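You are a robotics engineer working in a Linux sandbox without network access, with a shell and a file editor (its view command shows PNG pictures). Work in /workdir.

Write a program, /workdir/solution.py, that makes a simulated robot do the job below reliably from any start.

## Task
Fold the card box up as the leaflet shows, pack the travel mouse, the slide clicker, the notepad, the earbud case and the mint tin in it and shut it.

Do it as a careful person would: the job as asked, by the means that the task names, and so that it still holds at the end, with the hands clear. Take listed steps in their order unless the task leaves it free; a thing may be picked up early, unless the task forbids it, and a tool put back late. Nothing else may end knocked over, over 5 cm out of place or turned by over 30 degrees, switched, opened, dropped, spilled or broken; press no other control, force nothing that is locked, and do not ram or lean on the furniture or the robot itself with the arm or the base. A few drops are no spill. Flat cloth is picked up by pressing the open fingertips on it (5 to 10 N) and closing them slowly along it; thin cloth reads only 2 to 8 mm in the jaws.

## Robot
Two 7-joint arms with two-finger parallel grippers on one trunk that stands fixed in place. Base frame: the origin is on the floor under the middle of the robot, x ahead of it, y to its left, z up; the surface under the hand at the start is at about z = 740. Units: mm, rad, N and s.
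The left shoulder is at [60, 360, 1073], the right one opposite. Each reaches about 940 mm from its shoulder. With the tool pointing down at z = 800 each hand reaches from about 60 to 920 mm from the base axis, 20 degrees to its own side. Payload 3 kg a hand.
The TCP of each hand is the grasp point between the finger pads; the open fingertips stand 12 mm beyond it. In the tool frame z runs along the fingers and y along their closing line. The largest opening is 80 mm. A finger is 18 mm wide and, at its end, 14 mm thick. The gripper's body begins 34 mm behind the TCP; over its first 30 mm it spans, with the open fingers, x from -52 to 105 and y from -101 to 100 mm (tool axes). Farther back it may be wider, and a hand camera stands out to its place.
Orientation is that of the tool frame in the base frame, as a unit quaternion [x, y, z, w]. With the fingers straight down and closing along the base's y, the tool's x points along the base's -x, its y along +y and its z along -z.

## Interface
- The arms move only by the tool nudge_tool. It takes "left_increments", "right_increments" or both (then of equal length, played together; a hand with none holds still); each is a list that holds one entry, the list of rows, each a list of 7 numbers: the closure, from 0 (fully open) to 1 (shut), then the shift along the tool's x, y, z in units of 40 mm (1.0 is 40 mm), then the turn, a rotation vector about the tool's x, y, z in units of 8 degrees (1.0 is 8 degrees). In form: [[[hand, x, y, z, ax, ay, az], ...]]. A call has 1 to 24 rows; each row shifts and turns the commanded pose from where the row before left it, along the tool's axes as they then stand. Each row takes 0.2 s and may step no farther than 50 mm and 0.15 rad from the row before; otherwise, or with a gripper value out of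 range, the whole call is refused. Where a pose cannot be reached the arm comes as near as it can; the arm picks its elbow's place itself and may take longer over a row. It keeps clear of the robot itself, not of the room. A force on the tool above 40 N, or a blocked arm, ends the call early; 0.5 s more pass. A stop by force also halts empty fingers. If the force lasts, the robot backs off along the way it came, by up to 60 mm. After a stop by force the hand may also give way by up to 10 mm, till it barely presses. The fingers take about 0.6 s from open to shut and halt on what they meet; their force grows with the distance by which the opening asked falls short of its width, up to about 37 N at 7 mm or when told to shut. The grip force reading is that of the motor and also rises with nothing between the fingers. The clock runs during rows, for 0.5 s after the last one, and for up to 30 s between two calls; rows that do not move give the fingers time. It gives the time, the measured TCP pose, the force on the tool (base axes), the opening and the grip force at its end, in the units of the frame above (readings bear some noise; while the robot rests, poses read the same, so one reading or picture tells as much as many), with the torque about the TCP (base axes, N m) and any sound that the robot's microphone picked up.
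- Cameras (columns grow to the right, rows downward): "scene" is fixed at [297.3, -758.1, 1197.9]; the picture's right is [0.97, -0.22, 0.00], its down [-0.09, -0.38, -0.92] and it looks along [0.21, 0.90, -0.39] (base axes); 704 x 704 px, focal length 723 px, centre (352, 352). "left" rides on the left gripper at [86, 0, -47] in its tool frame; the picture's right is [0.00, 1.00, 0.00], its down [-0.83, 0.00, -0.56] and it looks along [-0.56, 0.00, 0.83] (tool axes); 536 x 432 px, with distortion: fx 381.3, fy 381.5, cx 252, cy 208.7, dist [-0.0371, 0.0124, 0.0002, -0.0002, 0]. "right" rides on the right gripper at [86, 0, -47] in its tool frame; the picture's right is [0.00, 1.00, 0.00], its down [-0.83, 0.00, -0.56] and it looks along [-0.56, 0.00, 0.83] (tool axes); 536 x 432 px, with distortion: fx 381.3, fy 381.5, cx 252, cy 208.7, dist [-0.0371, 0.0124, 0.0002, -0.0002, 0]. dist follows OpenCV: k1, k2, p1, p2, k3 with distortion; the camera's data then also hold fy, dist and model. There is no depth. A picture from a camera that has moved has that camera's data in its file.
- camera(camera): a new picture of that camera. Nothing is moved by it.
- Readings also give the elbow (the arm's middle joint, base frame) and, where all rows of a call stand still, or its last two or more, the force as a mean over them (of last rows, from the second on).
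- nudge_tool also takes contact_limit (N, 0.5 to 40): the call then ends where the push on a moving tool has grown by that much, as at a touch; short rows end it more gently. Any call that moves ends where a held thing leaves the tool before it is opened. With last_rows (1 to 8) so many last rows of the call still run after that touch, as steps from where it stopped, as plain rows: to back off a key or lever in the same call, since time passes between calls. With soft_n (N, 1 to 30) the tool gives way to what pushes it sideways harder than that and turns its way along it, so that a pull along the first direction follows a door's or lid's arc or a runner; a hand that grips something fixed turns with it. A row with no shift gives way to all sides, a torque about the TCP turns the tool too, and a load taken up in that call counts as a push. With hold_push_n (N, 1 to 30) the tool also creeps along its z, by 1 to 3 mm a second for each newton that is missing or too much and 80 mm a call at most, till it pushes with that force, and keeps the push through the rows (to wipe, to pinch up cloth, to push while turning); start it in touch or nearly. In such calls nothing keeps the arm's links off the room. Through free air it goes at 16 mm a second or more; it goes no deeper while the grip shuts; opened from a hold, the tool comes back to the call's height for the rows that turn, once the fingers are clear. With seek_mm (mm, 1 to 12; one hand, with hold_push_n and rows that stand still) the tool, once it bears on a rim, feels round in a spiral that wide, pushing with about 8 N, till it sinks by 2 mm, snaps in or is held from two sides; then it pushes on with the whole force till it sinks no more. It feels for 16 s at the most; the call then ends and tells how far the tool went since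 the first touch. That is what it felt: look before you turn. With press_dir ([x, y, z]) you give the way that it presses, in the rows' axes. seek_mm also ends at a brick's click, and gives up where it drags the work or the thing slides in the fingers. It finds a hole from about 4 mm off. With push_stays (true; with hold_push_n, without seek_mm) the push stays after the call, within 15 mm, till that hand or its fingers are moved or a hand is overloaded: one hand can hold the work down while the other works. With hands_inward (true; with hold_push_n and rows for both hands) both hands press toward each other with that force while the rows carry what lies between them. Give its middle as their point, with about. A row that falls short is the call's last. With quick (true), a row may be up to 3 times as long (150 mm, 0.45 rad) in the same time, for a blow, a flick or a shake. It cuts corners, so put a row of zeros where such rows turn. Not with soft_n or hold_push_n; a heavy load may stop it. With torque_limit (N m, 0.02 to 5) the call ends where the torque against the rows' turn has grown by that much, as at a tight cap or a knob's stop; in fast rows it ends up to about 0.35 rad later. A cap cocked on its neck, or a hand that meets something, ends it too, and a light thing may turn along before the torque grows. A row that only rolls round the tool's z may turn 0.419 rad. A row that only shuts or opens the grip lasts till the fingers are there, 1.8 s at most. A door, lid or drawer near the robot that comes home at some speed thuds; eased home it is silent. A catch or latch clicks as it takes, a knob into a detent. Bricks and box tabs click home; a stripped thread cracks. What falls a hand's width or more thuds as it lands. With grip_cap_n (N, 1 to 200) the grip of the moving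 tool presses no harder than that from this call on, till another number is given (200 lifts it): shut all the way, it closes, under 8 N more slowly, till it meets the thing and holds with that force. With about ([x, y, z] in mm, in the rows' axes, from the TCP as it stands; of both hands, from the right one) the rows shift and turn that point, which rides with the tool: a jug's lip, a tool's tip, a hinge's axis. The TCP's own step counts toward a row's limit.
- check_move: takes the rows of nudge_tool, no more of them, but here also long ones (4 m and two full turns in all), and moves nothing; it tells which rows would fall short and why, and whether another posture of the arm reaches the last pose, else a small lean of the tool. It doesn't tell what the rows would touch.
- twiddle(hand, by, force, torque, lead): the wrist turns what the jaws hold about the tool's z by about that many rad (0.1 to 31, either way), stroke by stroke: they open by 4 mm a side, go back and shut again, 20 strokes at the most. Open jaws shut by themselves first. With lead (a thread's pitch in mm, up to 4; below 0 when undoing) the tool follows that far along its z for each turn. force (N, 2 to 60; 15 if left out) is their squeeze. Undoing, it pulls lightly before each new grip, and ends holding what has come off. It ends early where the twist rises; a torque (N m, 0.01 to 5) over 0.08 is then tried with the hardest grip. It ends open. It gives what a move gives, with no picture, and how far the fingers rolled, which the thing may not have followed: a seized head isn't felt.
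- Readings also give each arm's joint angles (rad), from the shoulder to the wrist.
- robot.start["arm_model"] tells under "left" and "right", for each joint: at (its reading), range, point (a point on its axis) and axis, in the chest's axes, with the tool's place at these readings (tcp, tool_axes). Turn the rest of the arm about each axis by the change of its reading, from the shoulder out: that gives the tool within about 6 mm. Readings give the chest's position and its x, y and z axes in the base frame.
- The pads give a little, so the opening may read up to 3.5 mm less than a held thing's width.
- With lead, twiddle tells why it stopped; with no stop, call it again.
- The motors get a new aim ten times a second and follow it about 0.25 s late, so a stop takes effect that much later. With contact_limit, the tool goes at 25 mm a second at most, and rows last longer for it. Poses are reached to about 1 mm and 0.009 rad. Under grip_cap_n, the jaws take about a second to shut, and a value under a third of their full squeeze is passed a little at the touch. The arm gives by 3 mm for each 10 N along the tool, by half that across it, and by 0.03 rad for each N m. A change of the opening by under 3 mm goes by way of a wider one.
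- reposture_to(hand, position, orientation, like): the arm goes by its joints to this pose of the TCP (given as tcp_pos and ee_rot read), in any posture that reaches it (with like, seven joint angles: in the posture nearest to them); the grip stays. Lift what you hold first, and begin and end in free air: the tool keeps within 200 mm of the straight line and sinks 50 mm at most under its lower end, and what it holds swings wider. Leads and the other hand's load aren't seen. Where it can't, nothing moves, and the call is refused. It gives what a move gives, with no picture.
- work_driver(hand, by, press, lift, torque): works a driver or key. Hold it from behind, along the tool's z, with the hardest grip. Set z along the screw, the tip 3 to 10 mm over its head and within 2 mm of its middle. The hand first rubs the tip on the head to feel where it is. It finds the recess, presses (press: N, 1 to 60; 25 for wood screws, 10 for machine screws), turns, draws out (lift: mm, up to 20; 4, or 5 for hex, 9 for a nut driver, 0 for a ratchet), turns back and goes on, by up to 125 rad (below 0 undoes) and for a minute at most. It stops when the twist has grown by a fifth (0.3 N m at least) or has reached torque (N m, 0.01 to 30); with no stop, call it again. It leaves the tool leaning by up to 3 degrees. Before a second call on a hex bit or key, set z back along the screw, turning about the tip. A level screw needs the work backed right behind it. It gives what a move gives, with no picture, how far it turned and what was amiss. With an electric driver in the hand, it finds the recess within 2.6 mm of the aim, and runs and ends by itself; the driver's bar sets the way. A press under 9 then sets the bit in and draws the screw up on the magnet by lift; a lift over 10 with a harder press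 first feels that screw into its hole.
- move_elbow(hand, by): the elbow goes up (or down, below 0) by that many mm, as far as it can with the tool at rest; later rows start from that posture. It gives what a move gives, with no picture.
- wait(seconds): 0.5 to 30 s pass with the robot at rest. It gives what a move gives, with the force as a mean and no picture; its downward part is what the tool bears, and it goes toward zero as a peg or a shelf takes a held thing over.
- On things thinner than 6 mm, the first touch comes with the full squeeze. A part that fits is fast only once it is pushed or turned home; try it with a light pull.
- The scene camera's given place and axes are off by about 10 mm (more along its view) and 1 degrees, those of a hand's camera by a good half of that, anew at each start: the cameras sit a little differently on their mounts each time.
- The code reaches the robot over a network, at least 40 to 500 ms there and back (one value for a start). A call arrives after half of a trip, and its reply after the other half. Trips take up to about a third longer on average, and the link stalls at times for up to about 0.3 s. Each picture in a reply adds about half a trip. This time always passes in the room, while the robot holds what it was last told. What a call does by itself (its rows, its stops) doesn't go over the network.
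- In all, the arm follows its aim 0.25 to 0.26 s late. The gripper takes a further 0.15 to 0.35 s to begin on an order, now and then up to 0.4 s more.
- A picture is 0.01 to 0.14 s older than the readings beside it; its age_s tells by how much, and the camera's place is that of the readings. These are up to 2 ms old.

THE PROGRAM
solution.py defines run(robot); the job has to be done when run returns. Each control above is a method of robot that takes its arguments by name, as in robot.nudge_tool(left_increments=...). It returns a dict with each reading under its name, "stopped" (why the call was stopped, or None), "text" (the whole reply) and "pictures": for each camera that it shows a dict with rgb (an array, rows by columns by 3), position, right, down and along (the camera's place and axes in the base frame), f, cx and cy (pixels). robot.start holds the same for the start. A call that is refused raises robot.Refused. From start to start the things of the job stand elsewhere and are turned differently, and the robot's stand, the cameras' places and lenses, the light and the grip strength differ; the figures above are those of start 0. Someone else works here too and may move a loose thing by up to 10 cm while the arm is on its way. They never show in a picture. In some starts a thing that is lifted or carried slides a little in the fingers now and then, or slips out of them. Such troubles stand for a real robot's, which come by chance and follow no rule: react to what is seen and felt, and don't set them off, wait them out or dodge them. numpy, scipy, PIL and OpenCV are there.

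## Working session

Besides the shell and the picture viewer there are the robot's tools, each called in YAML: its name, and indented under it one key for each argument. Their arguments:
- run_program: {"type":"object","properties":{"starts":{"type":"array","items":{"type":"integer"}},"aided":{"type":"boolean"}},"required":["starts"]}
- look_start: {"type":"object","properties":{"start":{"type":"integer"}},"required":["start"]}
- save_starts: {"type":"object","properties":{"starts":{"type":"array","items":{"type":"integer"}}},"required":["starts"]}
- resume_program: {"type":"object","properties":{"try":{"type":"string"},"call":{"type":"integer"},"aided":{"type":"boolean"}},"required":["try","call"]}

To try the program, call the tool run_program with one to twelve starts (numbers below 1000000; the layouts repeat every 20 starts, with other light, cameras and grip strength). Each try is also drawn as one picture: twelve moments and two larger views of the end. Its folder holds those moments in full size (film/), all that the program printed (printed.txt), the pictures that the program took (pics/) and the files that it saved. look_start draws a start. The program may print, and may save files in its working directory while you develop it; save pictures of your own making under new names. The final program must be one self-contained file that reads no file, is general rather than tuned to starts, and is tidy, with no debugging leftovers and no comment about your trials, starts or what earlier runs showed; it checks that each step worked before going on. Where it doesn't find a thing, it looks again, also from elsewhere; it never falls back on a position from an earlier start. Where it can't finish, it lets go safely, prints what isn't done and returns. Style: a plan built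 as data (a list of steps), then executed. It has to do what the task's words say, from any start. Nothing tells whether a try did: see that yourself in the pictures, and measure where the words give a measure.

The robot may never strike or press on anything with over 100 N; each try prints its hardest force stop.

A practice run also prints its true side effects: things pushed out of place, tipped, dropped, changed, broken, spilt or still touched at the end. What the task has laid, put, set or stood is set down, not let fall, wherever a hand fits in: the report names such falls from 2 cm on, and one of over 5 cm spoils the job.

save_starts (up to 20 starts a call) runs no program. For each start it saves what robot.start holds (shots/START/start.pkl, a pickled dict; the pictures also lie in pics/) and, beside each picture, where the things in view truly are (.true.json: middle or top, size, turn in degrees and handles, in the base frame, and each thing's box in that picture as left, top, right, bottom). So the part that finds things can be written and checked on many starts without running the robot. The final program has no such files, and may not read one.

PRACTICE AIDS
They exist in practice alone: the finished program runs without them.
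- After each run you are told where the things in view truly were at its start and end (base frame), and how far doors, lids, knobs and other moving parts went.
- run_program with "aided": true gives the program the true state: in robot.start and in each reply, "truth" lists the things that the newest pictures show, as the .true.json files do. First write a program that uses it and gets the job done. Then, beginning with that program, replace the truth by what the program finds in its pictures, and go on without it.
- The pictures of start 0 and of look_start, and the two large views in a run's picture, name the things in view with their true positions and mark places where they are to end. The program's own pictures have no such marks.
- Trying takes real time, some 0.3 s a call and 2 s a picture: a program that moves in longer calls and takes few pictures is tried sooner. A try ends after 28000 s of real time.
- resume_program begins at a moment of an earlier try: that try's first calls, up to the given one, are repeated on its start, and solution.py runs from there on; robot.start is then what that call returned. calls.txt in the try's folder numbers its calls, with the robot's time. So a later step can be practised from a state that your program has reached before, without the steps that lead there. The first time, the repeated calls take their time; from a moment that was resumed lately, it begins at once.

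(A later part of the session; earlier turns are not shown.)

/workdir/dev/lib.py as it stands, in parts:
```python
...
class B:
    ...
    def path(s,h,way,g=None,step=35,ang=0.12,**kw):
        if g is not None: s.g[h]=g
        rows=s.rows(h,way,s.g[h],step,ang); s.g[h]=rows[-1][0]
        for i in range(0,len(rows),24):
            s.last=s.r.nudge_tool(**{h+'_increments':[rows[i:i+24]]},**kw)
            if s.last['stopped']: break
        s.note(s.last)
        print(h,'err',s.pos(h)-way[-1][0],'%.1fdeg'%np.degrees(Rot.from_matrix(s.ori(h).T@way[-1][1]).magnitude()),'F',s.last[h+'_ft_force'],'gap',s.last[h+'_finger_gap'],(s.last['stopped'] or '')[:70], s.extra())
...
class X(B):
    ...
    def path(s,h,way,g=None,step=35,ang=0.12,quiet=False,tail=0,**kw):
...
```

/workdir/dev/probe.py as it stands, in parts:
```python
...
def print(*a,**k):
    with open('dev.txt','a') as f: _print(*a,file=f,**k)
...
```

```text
truly, at the end (base frame, mm): card box middle [508.0, -23.0, 741.0], turned 1.0 degrees; travel mouse middle [451.0, -36.0, 757.0], turned 1.0 degrees; blue bag roll middle [505.0, -475.0, 822.0], turned -90.0 degrees; card box wall top middle [509.0, -101.0, 791.0], turned to 88.8 degrees (shut 90.0, open 0.0); card box front wall middle [509.0, -105.0, 766.0], turned to 89.5 degrees (shut 90.0, open 0.0); card box lid flap middle [509.0, -93.0, 771.0], turned to 85.8 degrees (shut 90.0, open 0.0); card box inner wall middle [509.0, -98.0, 767.0], turned to 91.7 degrees (shut 90.0, open 0.0); black bag roll middle [600.0, -475.0, 822.0], turned -90.0 degrees; card box left lid wing middle [417.0, -20.0, 772.0], turned to 93.5 degrees (shut 90.0, open 0.0); card box left side middle [411.0, -24.0, 766.0], turned to 89.2 degrees (shut 90.0, open 0.0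); card box lid middle [508.0, -16.0, 791.0], turned to 92.4 degrees (shut 90.0, open 0.0); green bag roll middle [695.0, -475.0, 822.0], turned -90.0 degrees; card box right side middle [605.0, -22.0, 766.0], turned to 89.2 degrees (shut 90.0, open 0.0); card box back wall middle [507.0, 60.0, 766.0], turned to 87.4 degrees (shut 90.0, open 0.0); rod middle [600.0, -563.0, 760.0], turned -90.0 degrees
truly, parts that move: card box left side turns from 90 (shut) to 0 (open) degrees: 0 at the start, 0 to 151.1 on the way, 89.2 at the end; card box left back ear turns from 90 (shut) to 0 (open) degrees: 0 at the start, -16.7 to 148.1 on the way, 89.4 at the end; card box back wall turns from 90 (shut) to 0 (open) degrees: 0 at the start, -0.8 to 90.5 on the way, 87.4 at the end; card box left front ear turns from 90 (shut) to 0 (open) degrees: -0 at the start, -38.5 to 148.5 on the way, 89.6 at the end; card box left lid wing turns from 90 (shut) to 0 (open) degrees: 0 at the start, 0 to 158.3 on the way, 93.5 at the end; card box front wall turns from 90 (shut) to 0 (open) degrees: -0 at the start, -0.7 to 90.6 on the way, 89.5 at the end; card box lid turns from 90 (shut) to 0 (open) degrees: 0 at the start, -3.7 to 92.5 on the way, 92.4 at the end; card box wall top turns from 90 (shut) to 0 (open) degrees: 0 at the start, -0.2 to 88.8 on the way, 88.8 at the end
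raise the near side: the near side is not between the fingers
set the near side square: the near side stands at only 32 degrees
set the near side square: the near side stands at only 76 degrees
set the near wing square: the near wing stands at only 86 degrees
pack the earbud case: the earbud case is not seen under the hand
The box is packed and shut.

start 139: the program ran to its end; ended at 1245 s after 578 calls; force stops 1, the hardest at 40 N; side effects: none; picture: runs/107_start139/film.png
truly, at the start (base frame, mm): card box middle [559.0, 243.0, 741.0], turned 26.0 degrees; travel mouse middle [569.0, -60.0, 754.0], turned 80.0 degrees; card box inside top [558.0, 245.0, 743.0], turned 26.0 degrees; slide clicker middle [474.0, -163.0, 749.0], turned -38.0 degrees; notepad middle [668.0, -252.0, 750.0], turned 77.0 degrees; earbud case middle [718.0, -104.0, 751.0], turned -127.0 degrees; mint tin middle [622.0, -161.0, 749.0], turned -145.0 degrees; black bag roll middle [600.0, -325.0, 822.0], turned -90.0 degrees; blue bag roll middle [505.0, -325.0, 822.0], turned -90.0 degrees; green bag roll middle [695.0, -325.0, 822.0], turned -90.0 degrees; card box front wall middle [606.0, 148.0, 741.0], turned to -0.0 degrees (shut 90.0, open 0.0); card box wall top middle [618.0, 123.0, 741.0], turned to -0.0 degrees (shut 90.0, open 0.0); rod middle [600.0, -413.0, 760.0], turned -90.0 degrees; card box inner wall middle [630.0, 98.0, 741.0], turned to 0.0 degrees (shut 90.0, open 0.0); card box right front ear middle [715.0, 200.0, 741.0], turned to -0.0 degrees (shut 90.0, open 0.0); card box right side middle [668.0, 297.0, 741.0], turned to 0.0 degrees (shut 90.0, open 0.0)
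truly, at the end (base frame, mm): card box middle [513.0, 107.0, 741.0], turned -1.0 degrees; blue bag roll middle [505.0, -325.0, 822.0], turned -90.0 degrees; black bag roll middle [600.0, -325.0, 822.0], turned -90.0 degrees; rod middle [600.0, -413.0, 760.0], turned -90.0 degrees; green bag roll middle [695.0, -325.0, 822.0], turned -90.0 degrees; rod middle [600.0, -453.0, 760.0], turned -90.0 degrees; rod rest middle [600.0, -455.0, 751.0], turned 0.0 degrees; card box wall top middle [511.0, 29.0, 791.0], turned to 88.8 degrees (shut 90.0, open 0.0); rod middle [600.0, -493.0, 760.0], turned -90.0 degrees; card box front wall middle [511.0, 25.0, 766.0], turned to 89.5 degrees (shut 90.0, open 0.0); card box inner wall middle [511.0, 32.0, 767.0], turned to 91.7 degrees (shut 90.0, open 0.0); card box back wall middle [514.0, 190.0, 766.0], turned to 87.3 degrees (shut 90.0, open 0.0)
truly, parts that move: card box front wall turns from 90 (shut) to 0 (open) degrees: -0 at the start, -1.1 to 92 on the way, 89.5 at the end; card box wall top turns from 90 (shut) to 0 (open) degrees: -0 at the start, -0.2 to 88.8 on the way, 88.8 at the end; card box inner wall turns from 90 (shut) to 0 (open) degrees: 0 at the start, 0 to 126.1 on the way, 91.7 at the end; card box right front ear turns from 90 (shut) to 0 (open) degrees: -0 at the start, -24.5 to 149.8 on the way, 89.6 at the end; card box right side turns from 90 (shut) to 0 (open) degrees: 0 at the start, 0 to 146.9 on the way, 89.2 at the end; card box left front ear turns from 90 (shut) to 0 (open) degrees: -0 at the start, -13.1 to 148.7 on the way, 89.6 at the end; card box left side turns from 90 (shut) to 0 (open) degrees: 0 at the start, 0 to 142.3 on the way, 89.2 at the end; card box back wall turns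 from 90 (shut) to 0 (open) degrees: -0 at the start, -1.1 to 90.5 on the way, 87.3 at the end
The box is packed and shut.

start 140: the program ran to its end; ended at 1198 s after 609 calls; force stops 0; side effects: none; picture: runs/107_start140/film.png
truly, at the start (base frame, mm): card box middle [408.0, 200.0, 741.0], turned 5.0 degrees; travel mouse middle [330.0, -77.0, 754.0], turned -62.0 degrees; card box inside top [407.0, 201.0, 743.0], turned 5.0 degrees; slide clicker middle [443.0, -216.0, 749.0], turned 157.0 degrees; notepad middle [320.0, -202.0, 750.0], turned -15.0 degrees; earbud case middle [676.0, -76.0, 751.0], turned 56.0 degrees; mint tin middle [521.0, -29.0, 749.0], turned 162.0 degrees; green bag roll middle [545.0, -325.0, 822.0], turned -90.0 degrees; box leaflet middle [702.0, 209.0, 873.0], turned -81.0 degrees; black bag roll middle [450.0, -325.0, 822.0], turned -90.0 degrees; card box right side middle [528.0, 209.0, 741.0], turned to 0.0 degrees (shut 90.0, open 0.0); card box right front ear middle [537.0, 102.0, 741.0], turned to -0.0 degrees (shut 90.0, open 0.0); card box right back ear middle [520.0, 315.0, 741.0], turned to 0.0 degrees (shut 90.0, open 0.0); card box front wall middle [416.0, 94.0, 741.0], turned to -0.0 degrees (shut 90.0, open 0.0); card box wall top middle [418.0, 66.0, 741.0], turned to -0.0 degrees (shut 90.0, open 0.0); card box back wall middle [399.0, 306.0, 741.0], turned to -0.0 degrees (shut 90.0, open 0.0)
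truly, at the end (base frame, mm): card box middle [399.0, 142.0, 741.0], turned -1.0 degrees; blue bag roll middle [355.0, -325.0, 822.0], turned -90.0 degrees; black bag roll middle [450.0, -325.0, 822.0], turned -90.0 degrees; green bag roll middle [545.0, -325.0, 822.0], turned -90.0 degrees; rod middle [450.0, -414.0, 760.0], turned -90.0 degrees; rod middle [450.0, -454.0, 760.0], turned -90.0 degrees; rod rest middle [450.0, -455.0, 751.0], turned 0.0 degrees; rod middle [450.0, -494.0, 760.0], turned -90.0 degrees; card box back wall middle [401.0, 224.0, 766.0], turned to 87.4 degrees (shut 90.0, open 0.0); card box wall top middle [397.0, 63.0, 791.0], turned to 88.9 degrees (shut 90.0, open 0.0); card box front wall middle [397.0, 60.0, 766.0], turned to 89.5 degrees (shut 90.0, open 0.0); card box inner wall middle [398.0, 66.0, 767.0], turned to 91.7 degrees (shut 90.0, open 0.0); card box lid flap middle [398.0, 71.0, 771.0], turned to 85.9 degrees (shut 90.0, open 0.0); card box lid middle [399.0, 149.0, 791.0], turned to 92.4 degrees (shut 90.0, open 0.0)
truly, parts that move: card box right side turns from 90 (shut) to 0 (open) degrees: 0 at the start, 0 to 147.1 on the way, 89.1 at the end; card box right front ear turns from 90 (shut) to 0 (open) degrees: -0 at the start, -25.1 to 149.7 on the way, 89.6 at the end; card box right back ear turns from 90 (shut) to 0 (open) degrees: 0 at the start, -25.5 to 147 on the way, 89.4 at the end; card box front wall turns from 90 (shut) to 0 (open) degrees: -0 at the start, -0.6 to 90.8 on the way, 89.5 at the end; card box wall top turns from 90 (shut) to 0 (open) degrees: -0 at the start, -0.3 to 88.9 on the way, 88.9 at the end; card box back wall turns from 90 (shut) to 0 (open) degrees: -0 at the start,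 -2.5 to 90.5 on the way, 87.4 at the end; card box right lid wing turns from 90 (shut) to 0 (open) degrees: 0 at the start, 0 to 154.8 on the way, 90.7 at the end; card box left side turns from 90 (shut) to 0 (open) degrees: 0 at the start, 0 to 147.6 on the way, 89.2 at the end
The box is packed and shut.

start 141: the program ran to its end; ended at 1376 s after 611 calls; force stops 0; side effects: none; picture: runs/107_start141/film.png
truly, at the start (base frame, mm): card box middle [503.0, 71.0, 741.0], turned -2.0 degrees; travel mouse middle [437.0, -222.0, 754.0], turned 96.0 degrees; card box inside top [503.0, 72.0, 743.0], turned -2.0 degrees; slide clicker middle [481.0, -319.0, 749.0], turned -73.0 degrees; notepad middle [589.0, -280.0, 750.0], turned -7.0 degrees; earbud case middle [548.0, -168.0, 751.0], turned 71.0 degrees; mint tin middle [671.0, -349.0, 749.0], turned -72.0 degrees; blue bag roll middle [405.0, -475.0, 822.0], turned -90.0 degrees; card box left side middle [382.0, 75.0, 741.0], turned to 0.0 degrees (shut 90.0, open 0.0); card box front wall middle [499.0, -36.0, 741.0], turned to -0.0 degrees (shut 90.0, open 0.0); card box back wall middle [507.0, 177.0, 741.0], turned to -0.0 degrees (shut 90.0, open 0.0); black bag roll middle [500.0, -475.0, 822.0], turned -90.0 degrees; card box wall top middle [498.0, -63.0, 741.0], turned to -0.0 degrees (shut 90.0, open 0.0); card box left front ear middle [378.0, -32.0, 741.0], turned to -0.0 degrees (shut 90.0, open 0.0); card box right side middle [624.0, 66.0, 741.0], turned to 0.0 degrees (shut 90.0, open 0.0); card box left back ear middle [386.0, 181.0, 741.0], turned to 0.0 degrees (shut 90.0, open 0.0)
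truly, at the end (base frame, mm): card box middle [417.0, 10.0, 741.0], turned -2.0 degrees; blue bag roll middle [405.0, -475.0, 822.0], turned -90.0 degrees; black bag roll middle [500.0, -475.0, 822.0], turned -90.0 degrees; card box wall top middle [414.0, -69.0, 791.0], turned to 89.2 degrees (shut 90.0, open 0.0); card box front wall middle [414.0, -72.0, 766.0], turned to 89.5 degrees (shut 90.0, open 0.0); card box inner wall middle [415.0, -65.0, 767.0], turned to 91.3 degrees (shut 90.0, open 0.0); card box lid flap middle [415.0, -61.0, 770.0], turned to 85.4 degrees (shut 90.0, open 0.0); green bag roll middle [595.0, -475.0, 822.0], turned -90.0 degrees; card box lid middle [417.0, 17.0, 790.0], turned to 92.8 degrees (shut 90.0, open 0.0); card box left lid wing middle [324.0, 16.0, 771.0], turned to 88.6 degrees (shut 90.0, open 0.0); card box left side middle [320.0, 13.0, 766.0], turned to 89.3 degrees (shut 90.0, open 0.0); card box right side middle [513.0, 7.0, 766.0], turned to 89.3 degrees (shut 90.0, open 0.0); rod middle [500.0, -564.0, 760.0], turned -90.0 degrees; rod middle [500.0, -604.0, 760.0], turned -90.0 degrees; card box back wall middle [419.0, 92.0, 766.0], turned to 87.4 degrees (shut 90.0, open 0.0); rod rest middle [500.0, -605.0, 751.0], turned 0.0 degrees
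truly, parts that move: card box left side turns from 90 (shut) to 0 (open) degrees: 0 at the start, 0 to 146.4 on the way, 89.3 at the end; card box front wall turns from 90 (shut) to 0 (open) degrees: -0 at the start, -0.8 to 91.8 on the way, 89.5 at the end; card box back wall turns from 90 (shut) to 0 (open) degrees: -0 at the start, -2.5 to 90.5 on the way, 87.4 at the end; card box wall top turns from 90 (shut) to 0 (open) degrees: -0 at the start, -0.1 to 89.2 on the way, 89.2 at the end; card box left front ear turns from 90 (shut) to 0 (open) degrees: -0 at the start, -23.3 to 149.6 on the way, 89.6 at the end; card box right side turns from 90 (shut) to 0 (open) degrees: 0 at the start, 0 to 146.8 on the way, 89.3 at the end; card box left back ear turns from 90 (shut) to 0 (open) degrees: 0 at the start, -8.6 to 148.7 on the way, 89.4 at the end; card box inner wall turns from 90 (shut) to 0 (open) degrees: -0 at the start, -0 to 123.1 on the way, 91.3 at the end
shut the lid: the lid stands at only 53 degrees
The box is packed and shut.

start 144: the program ran to its end; ended at 1235 s after 609 calls; force stops 1, the hardest at 40 N; side effects: none; picture: runs/107_start144/film.png
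truly, at the start (base frame, mm): card box middle [561.0, 140.0, 741.0], turned 10.0 degrees; travel mouse middle [594.0, -280.0, 754.0], turned -89.0 degrees; card box inside top [560.0, 141.0, 743.0], turned 10.0 degrees; slide clicker middle [479.0, -246.0, 749.0], turned -133.0 degrees; notepad middle [767.0, -244.0, 750.0], turned -78.0 degrees; earbud case middle [742.0, -151.0, 751.0], turned 31.0 degrees; mint tin middle [600.0, -126.0, 749.0], turned 99.0 degrees; card box left front ear middle [461.0, 12.0, 741.0], turned to -0.0 degrees (shut 90.0, open 0.0); card box left side middle [441.0, 118.0, 741.0], turned to 0.0 degrees (shut 90.0, open 0.0); card box front wall middle [580.0, 35.0, 741.0], turned to -0.0 degrees (shut 90.0, open 0.0); blue bag roll middle [505.0, -425.0, 822.0], turned -90.0 degrees; card box wall top middle [585.0, 8.0, 741.0], turned to -0.0 degrees (shut 90.0, open 0.0); card box inner wall middle [590.0, -19.0, 741.0], turned to 0.0 degrees (shut 90.0, open 0.0); black bag roll middle [600.0, -425.0, 822.0], turned -90.0 degrees; card box left back ear middle [423.0, 222.0, 741.0], turned to 0.0 degrees (shut 90.0, open 0.0); card box back wall middle [542.0, 244.0, 741.0], turned to -0.0 degrees (shut 90.0, open 0.0)
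truly, at the end (base frame, mm): card box middle [511.0, 49.0, 741.0], turned -1.0 degrees; blue bag roll middle [505.0, -425.0, 822.0], turned -90.0 degrees; black bag roll middle [600.0, -425.0, 822.0], turned -90.0 degrees; card box wall top middle [510.0, -30.0, 791.0], turned to 88.1 degrees (shut 90.0, open 0.0); card box front wall middle [510.0, -33.0, 766.0], turned to 89.5 degrees (shut 90.0, open 0.0); card box lid flap middle [510.0, -22.0, 772.0], turned to 86.2 degrees (shut 90.0, open 0.0); card box inner wall middle [510.0, -27.0, 767.0], turned to 92.4 degrees (shut 90.0, open 0.0); green bag roll middle [695.0, -425.0, 822.0], turned -90.0 degrees; card box left lid wing middle [420.0, 54.0, 772.0], turned to 92.8 degrees (shut 90.0, open 0.0); card box left side middle [414.0, 50.0, 766.0], turned to 89.2 degrees (shut 90.0, open 0.0); rod middle [600.0, -513.0, 760.0], turned -90.0 degrees; card box lid middle [511.0, 56.0, 791.0], turned to 92.1 degrees (shut 90.0, open 0.0); rod middle [600.0, -553.0, 760.0], turned -90.0 degrees; rod rest middle [600.0, -555.0, 751.0], turned 0.0 degrees
truly, parts that move: card box left front ear turns from 90 (shut) to 0 (open) degrees: -0 at the start, -22.5 to 150.7 on the way, 89.6 at the end; card box left side turns from 90 (shut) to 0 (open) degrees: 0 at the start, 0 to 146.1 on the way, 89.2 at the end; card box front wall turns from 90 (shut) to 0 (open) degrees: -0 at the start, -2 to 91.1 on the way, 89.5 at the end; card box wall top turns from 90 (shut) to 0 (open) degrees: -0 at the start, -0.1 to 88.1 on the way, 88.1 at the end; card box inner wall turns from 90 (shut) to 0 (open) degrees: 0 at the start, 0 to 123.9 on the way, 92.4 at the end; card box left back ear turns from 90 (shut) to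 0 (open) degrees: 0 at the start, -8 to 148.6 on the way, 89.4 at the end; card box back wall turns from 90 (shut) to 0 (open) degrees: -0 at the start, -1.7 to 90.5 on the way, 87.4 at the end; card box right front ear turns from 90 (shut) to 0 (open) degrees: -0 at the start, -20.9 to 149.1 on the way, 89.6 at the end
set the near wing square: the near wing stands at only 81 degrees
pack the slide clicker: the slide clicker is not in the jaws
The box is packed and shut.

start 148: the program ran to its end; ended at 1122 s after 582 calls; force stops 0; side effects: none; picture: runs/107_start148/film.png
truly, at the start (base frame, mm): card box middle [492.0, 181.0, 741.0], turned -15.0 degrees; travel mouse middle [500.0, -95.0, 754.0], turned 150.0 degrees; card box inside top [493.0, 183.0, 743.0], turned -15.0 degrees; slide clicker middle [500.0, -222.0, 749.0], turned 95.0 degrees; notepad middle [641.0, -249.0, 750.0], turned -172.0 degrees; earbud case middle [691.0, -174.0, 751.0], turned 160.0 degrees; mint tin middle [647.0, -69.0, 749.0], turned 6.0 degrees; blue bag roll middle [455.0, -325.0, 822.0], turned -90.0 degrees; black bag roll middle [550.0, -325.0, 822.0], turned -90.0 degrees; green bag roll middle [645.0, -325.0, 822.0], turned -90.0 degrees; rod middle [550.0, -413.0, 760.0], turned -90.0 degrees; rod middle [550.0, -453.0, 760.0], turned -90.0 degrees; rod rest middle [550.0, -455.0, 751.0], turned 0.0 degrees; rod middle [550.0, -493.0, 760.0], turned -90.0 degrees; card box right side middle [609.0, 151.0, 741.0], turned to 0.0 degrees (shut 90.0, open 0.0); card box right back ear middle [636.0, 253.0, 741.0], turned to 0.0 degrees (shut 90.0, open 0.0)
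truly, at the end (base frame, mm): card box middle [460.0, 92.0, 741.0], turned -1.0 degrees; blue bag roll middle [455.0, -325.0, 822.0], turned -90.0 degrees; black bag roll middle [550.0, -325.0, 822.0], turned -90.0 degrees; green bag roll middle [645.0, -325.0, 822.0], turned -90.0 degrees; rod middle [550.0, -413.0, 760.0], turned -90.0 degrees; rod middle [550.0, -453.0, 760.0], turned -90.0 degrees; rod rest middle [550.0, -455.0, 751.0], turned 0.0 degrees; card box wall top middle [459.0, 13.0, 791.0], turned to 88.9 degrees (shut 90.0, open 0.0); rod middle [550.0, -493.0, 760.0], turned -90.0 degrees; card box front wall middle [459.0, 10.0, 766.0], turned to 89.5 degrees (shut 90.0, open 0.0); card box inner wall middle [459.0, 16.0, 767.0], turned to 91.6 degrees (shut 90.0, open 0.0); card box back wall middle [461.0, 174.0, 766.0], turned to 87.4 degrees (shut 90.0, open 0.0); card box left back ear middle [392.0, 171.0, 766.0], turned to 89.4 degrees (shut 90.0, open 0.0); card box lid middle [460.0, 99.0, 790.0], turned to 92.6 degrees (shut 90.0, open 0.0); card box left lid wing middle [367.0, 97.0, 772.0], turned to 88.2 degrees (shut 90.0, open 0.0); card box left side middle [363.0, 93.0, 766.0], turned to 89.3 degrees (shut 90.0, open 0.0)
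truly, parts that move: card box right side turns from 90 (shut) to 0 (open) degrees: 0 at the start, 0 to 147.2 on the way, 89.3 at the end; card box right back ear turns from 90 (shut) to 0 (open) degrees: 0 at the start, -25.7 to 148.7 on the way, 89.4 at the end; card box back wall turns from 90 (shut) to 0 (open) degrees: -0 at the start, -1.9 to 90.5 on the way, 87.4 at the end; card box front wall turns from 90 (shut) to 0 (open) degrees: -0 at the start, -1.7 to 90.9 on the way, 89.5 at the end; card box right front ear turns from 90 (shut) to 0 (open) degrees: -0 at the start, -25.4 to 148.2 on the way, 89.6 at the end; card box left back ear turns from 90 (shut) to 0 (open) degrees: 0 at the start, -10.3 to 147.8 on the way, 89.4 at the end; card box left side turns from 90 (shut) to 0 (open) degrees: 0 at the start, 0 to 147.7 on the way, 89.3 at the end; card box lid turns from 90 (shut) to 0 (open) degrees: 0 at the start, -3.6 to 92.7 on the way, 92.6 at the end
pack the mint tin: the mint tin is not in the jaws
The box is packed and shut.
```

```bash
cd /workdir && python3 dev/ends.py 107; cat dev/ends.py
```

```text
import sys,glob,cv2,numpy as np,os
rows=[]
for d in sorted(glob.glob('/workdir/runs/%s_*'%sys.argv[1])):
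    P=sorted(glob.glob(d+'/pics/*.png'),key=lambda p:int(os.path.basename(p).split('_')[0]))
    R=[p for p in P if 'right' in p][-1]; L=[p for p in P if 'left' in p][-2:]
    ims=[cv2.imread(R)[60:400,60:480],cv2.imread(L[0])[60:400,60:480]]
    ims=[cv2.resize(np.clip(i*(125/i.mean()),0,255).astype(np.uint8),(315,255),interpolation=cv2.INTER_AREA) for i in ims]
    im=np.hstack(ims); cv2.putText(im,d.split('start')[-1],(4,20),0,0.7,(0,255,255),2); rows.append(im)
while len(rows)%3: rows.append(rows[0]*0)
cv2.imwrite('/workdir/pics/ends_%s.png'%sys.argv[1],np.vstack([np.hstack(rows[i:i+3]) for i in range(0,len(rows),3)]))
```

View /workdir/pics/ends_107.png

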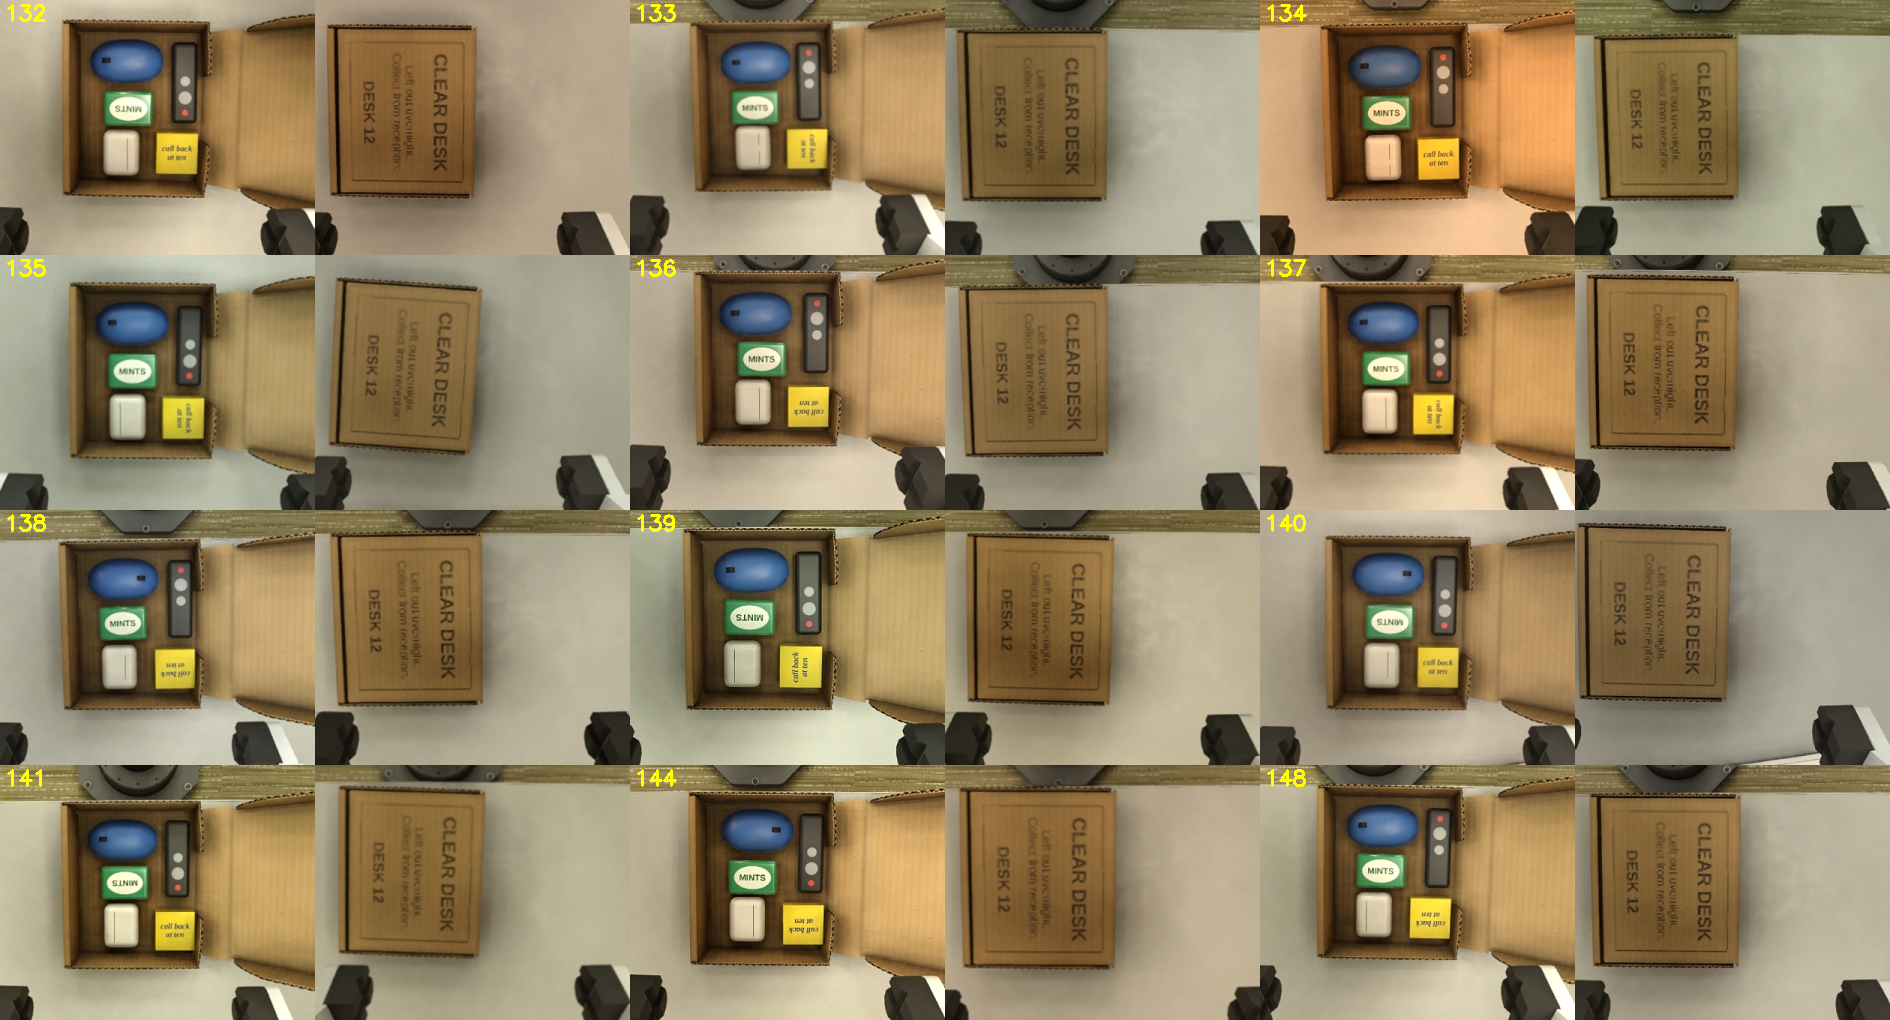

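```bash
cd /workdir && python3 - <<'E'
import glob,os,cv2,numpy as np
rows=[]
for s in (135,137,141):
    d='runs/107_start%d'%s
    P=sorted(glob.glob(d+'/pics/*.png'),key=lambda p:int(os.path.basename(p).split('_')[0]))[-8:]
    print(s,[os.path.basename(p) for p in P])
    ims=[cv2.resize(cv2.imread(p),(402,324)) for p in P[1:6]]
    rows.append(np.hstack(ims))
cv2.imwrite('pics/lid107.png',np.vstack(rows))
E
for s in 135 137 141 140; do echo $s; tail -n 125 runs/107_start$s/calls.txt | awk '{printf "%s:%s:%s ",$1,int($2),substr($4,1,3)}'; echo; done | cut -c1-1800; grep -c "shut the lid" runs/08[67]_*/printed.txt runs/091_*/printed.txt | grep -v ":0"
```

```text
135 ['599_left.png', '634_left.png', '640_left.png', '643_left.png', '676_left.png', '680_left.png', '702_left.png', '705_left.png']
137 ['582_left.png', '617_left.png', '623_left.png', '626_left.png', '660_left.png', '663_left.png', '687_left.png', '690_left.png']
141 ['562_left.png', '598_left.png', '603_left.png', '606_left.png', '640_left.png', '643_left.png', '666_left.png', '669_left.png']
135
524:1104:nud 525:1105:cam 526:1108:nud 527:1108:cam 528:1109:nud 529:1111:nud 530:1113:nud 531:1114:nud 532:1119:nud 533:1121:nud 534:1124:nud 535:1125:nud 536:1127:nud 537:1129:nud 538:1129:cam 539:1131:nud 540:1134:nud 541:1136:rep 542:1136:cam 543:1140:nud 544:1144:nud 545:1145:nud 546:1147:nud 547:1151:nud 548:1153:nud 549:1154:nud 550:1156:nud 551:1158:nud 552:1159:nud 553:1160:nud 554:1161:nud 555:1164:nud 556:1165:nud 557:1167:nud 558:1169:nud 559:1170:nud 560:1172:nud 561:1173:nud 562:1174:nud 563:1175:nud 564:1176:nud 565:1178:nud 566:1180:nud 567:1182:nud 568:1183:nud 569:1185:nud 570:1188:wai 571:1190:nud 572:1191:nud 573:1196:nud 574:1198:nud 575:1200:rep 576:1200:cam 577:1202:wai 578:1204:nud 579:1206:rep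 580:1209:nud 581:1212:rep 582:1212:cam 583:1213:nud 584:1215:rep 585:1215:cam 586:1219:nud 587:1224:nud 588:1226:nud 589:1228:nud 590:1232:nud 591:1234:nud 592:1235:nud 593:1237:nud 594:1238:nud 595:1239:nud 596:1240:nud 597:1243:nud 598:1245:nud 599:1246:nud 600:1248:nud 601:1249:nud 602:1251:nud 603:1252:nud 604:1253:nud 605:1254:nud 606:1256:nud 607:1257:nud 608:1259:nud 609:1260:nud 610:1262:nud 611:1263:nud 612:1267:wai 613:1268:nud 614:1270:nud 615:1274:nud 616:1277:nud 617:1277:cam 618:1281:nud 619:1284:rep 620:1284:cam 621:1287:nud 622:1289:rep 623:1293:nud 624:1296:nud 625:1297:nud 626:1298:nud 627:1300:nud 628:1301:nud 629:1303:nud 630:1304:nud 631:1306:nud 632:1307:nud 633:1309:nud 634:1314:wai 635:1320:wai 636:1321:nud 637:1323:nud 638:1333:wai 639:1337:nud 640:1339:nud 641:1341:rep 642:1341:cam 643:1345:nud 644:1347:rep 645:1347:cam 646:1349:wai 647:1352:nud 648:1354:rep 
137
509:1076:nud 510:1078:nud 511:1080:nud 512:1082:nud 513:1087:nud 514:1089:nud 515:1092:nud 516:1093:nud 517:1095:nud 518:1100:nud 519:1101:nud 520:1102:rep 521:1103:cam 522:1105:nud 523:1107:rep 524:1110:nud 525:1110:cam 526:1114:nud 527:1118:nud 528:1120:nud 529:1121:nud 530:1126:nud 531:1128:nud 532:1130:nud 533:1131:nud 534:1133:nud 535:1134:nud 536:1135:nud 537:1137:nud 538:1139:nud 539:1141:nud 540:1142:nud 541:1144:nud 542:1145:nud 543:1147:nud 544:1148:nud 545:1149:nud 546:1151:nud 547:1152:nud 548:1154:nud 549:1155:nud 550:1156:nud 551:1158:nud 552:1159:nud 553:1163:wai 554:1164:nud 555:1166:nud 556:1170:nud 557:1173:nud 558:1174:rep 559:1174:cam 560:1176:wai 561:1179:nud 562:1181:rep 563:1184:nud 564:1186:rep 565:1186:cam 566:1188:nud 567:1189:rep 568:1190:cam 569:1194:nud 570:1198:nud 571:1199:nud 572:1202:nud 573:1206:nud 574:1207:nud 575:1209:nud 576:1211:nud 577:1212:nud 578:1213:nud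 579:1214:nud 580:1217:nud 581:1218:nud 582:1220:nud 583:1222:nud 584:1224:nud 585:1225:nud 586:1226:nud 587:1227:nud 588:1229:nud 589:1230:nud 590:1232:nud 591:1233:nud 592:1234:nud 593:1236:nud 594:1237:nud 595:1241:wai 596:1242:nud 597:1244:nud 598:1249:nud 599:1251:nud 600:1252:rep 601:1253:cam 602:1257:nud 603:1260:rep 604:1260:cam 605:1263:nud 606:1265:rep 607:1268:nud 608:1271:nud 609:1273:nud 610:1274:nud 611:1275:nud 612:1277:nud 613:1279:nud 614:1280:nud 615:1282:nud 616:1283:nud 617:1289:wai 618:1290:nud 619:1292:nud 620:1297:wai 621:1299:nud 622:1300:nud 623:1310:wai 624:1314:nud 625:1316:nud 626:1318:rep 627:1318:cam 628:1323:nud 629:1324:rep 630:1324:cam 631:1326:wai 632:1329:nud 633:1331:rep 
141
487:1098:nud 488:1099:cam 489:1101:nud 490:1102:cam 491:1103:nud 492:1105:nud 493:1108:nud 494:1109:nud 495:1115:nud 496:1117:nud 497:1120:nud 498:1122:nud 499:1124:nud 500:1126:nud 501:1126:cam 502:1130:nud 503:1133:nud 504:1135:rep 505:1136:cam 506:1140:nud 507:1145:nud 508:1147:nud 509:1149:nud 510:1153:nud 511:1155:nud 512:1157:nud 513:1158:nud 514:1160:nud 515:1161:nud 516:1163:nud 517:1164:nud 518:1167:nud 519:1169:nud 520:1171:nud 521:1173:nud 522:1174:nud 523:1176:nud 524:1177:nud 525:1179:nud 526:1180:nud 527:1182:nud 528:1184:nud 529:1186:nud 530:1187:nud 531:1189:nud 532:1191:nud 533:1194:wai 534:1196:nud 535:1198:nud 536:1202:nud 537:1205:nud 538:1207:rep 539:1207:cam 540:1210:wai 541:1214:nud 542:1217:nud 543:1219:rep 544:1219:cam 545:1221:nud 546:1222:rep 547:1222:cam 548:1227:nud 549:1231:nud 550:1234:nud 551:1236:nud 552:1240:nud 553:1242:nud 554:1244:nud 555:1246:nud 556:1247:nud 557:1248:nud 558:1250:nud 559:1253:nud 560:1254:nud 561:1256:nud 562:1258:nud 563:1260:nud 564:1262:nud 565:1263:nud 566:1264:nud 567:1266:nud 568:1267:nud 569:1269:nud 570:1270:nud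 571:1272:nud 572:1274:nud 573:1275:nud 574:1279:wai 575:1281:nud 576:1283:nud 577:1287:nud 578:1290:nud 579:1292:rep 580:1293:cam 581:1297:nud 582:1299:rep 583:1299:cam 584:1303:nud 585:1305:rep 586:1309:nud 587:1312:nud 588:1313:nud 589:1314:nud 590:1316:nud 591:1318:nud 592:1320:nud 593:1321:nud 594:1323:nud 595:1325:nud 596:1327:nud 597:1332:wai 598:1338:wai 599:1340:nud 600:1341:nud 601:1352:wai 602:1356:nud 603:1359:nud 604:1361:rep 605:1362:cam 606:1366:nud 607:1368:rep 608:1369:cam 609:1371:wai 610:1374:nud 611:1376:rep 
140
485:946:cam 486:950:nud 487:950:cam 488:951:nud 489:953:nud 490:955:nud 491:956:nud 492:962:nud 493:964:nud 494:966:nud 495:968:nud 496:969:nud 497:971:nud 498:976:nud 499:977:nud 500:977:cam 501:981:nud 502:984:nud 503:987:nud 504:988:nud 505:990:nud 506:993:nud 507:993:cam 508:995:nud 509:995:cam 510:998:nud 511:998:cam 512:999:nud 513:1001:nud 514:1003:nud 515:1005:nud 516:1009:nud 517:1012:nud 518:1014:nud 519:1015:nud 520:1017:nud 521:1019:nud 522:1019:cam 523:1021:nud 524:1021:cam 525:1025:nud 526:1025:cam 527:1027:nud 528:1029:nud 529:1030:nud 530:1032:nud 531:1036:nud 532:1039:nud 533:1041:nud 534:1042:nud 535:1044:nud 536:1049:nud 537:1050:nud 538:1050:cam 539:1053:nud 540:1055:nud 541:1057:rep 542:1057:cam 543:1061:nud 544:1065:nud 545:1067:nud 546:1068:nud 547:1072:nud 548:1074:nud 549:1075:nud 550:1077:nud 551:1078:nud 552:1080:nud 553:1081:nud 554:1082:nud 555:1084:nud 556:1086:nud 557:1087:nud 558:1089:nud 559:1090:nud 560:1092:nud 561:1093:nud 562:1094:nud 563:1095:nud 564:1096:nud 565:1098:nud 566:1099:nud 567:1100:nud 568:1102:nud 569:1103:nud 570:1107:wai 571:1108:nud 572:1109:nud 573:1114:nud 574:1116:nud 575:1118:rep 576:1118:cam 577:1122:nud 578:1125:rep 579:1125:cam 580:1128:nud 581:1130:rep 582:1133:nud 583:1136:nud 584:1137:nud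 585:1138:nud 586:1140:nud 587:1141:nud 588:1143:nud 589:1144:nud 590:1146:nud 591:1147:nud 592:1148:nud 593:1150:nud 594:1155:wai 595:1157:nud 596:1162:wai 597:1164:nud 598:1164:nud 599:1175:wai 600:1178:nud 601:1181:nud 602:1183:rep 603:1183:cam 604:1188:nud 605:1191:rep 606:1191:cam 607:1193:wai 608:1196:nud 609:1198:rep 
runs/086_start100/printed.txt:1
runs/086_start105/printed.txt:1
runs/086_start108/printed.txt:1
runs/087_start112/printed.txt:1
runs/091_start124/printed.txt:1
runs/091_start126/printed.txt:1
runs/091_start128/printed.txt:1
```

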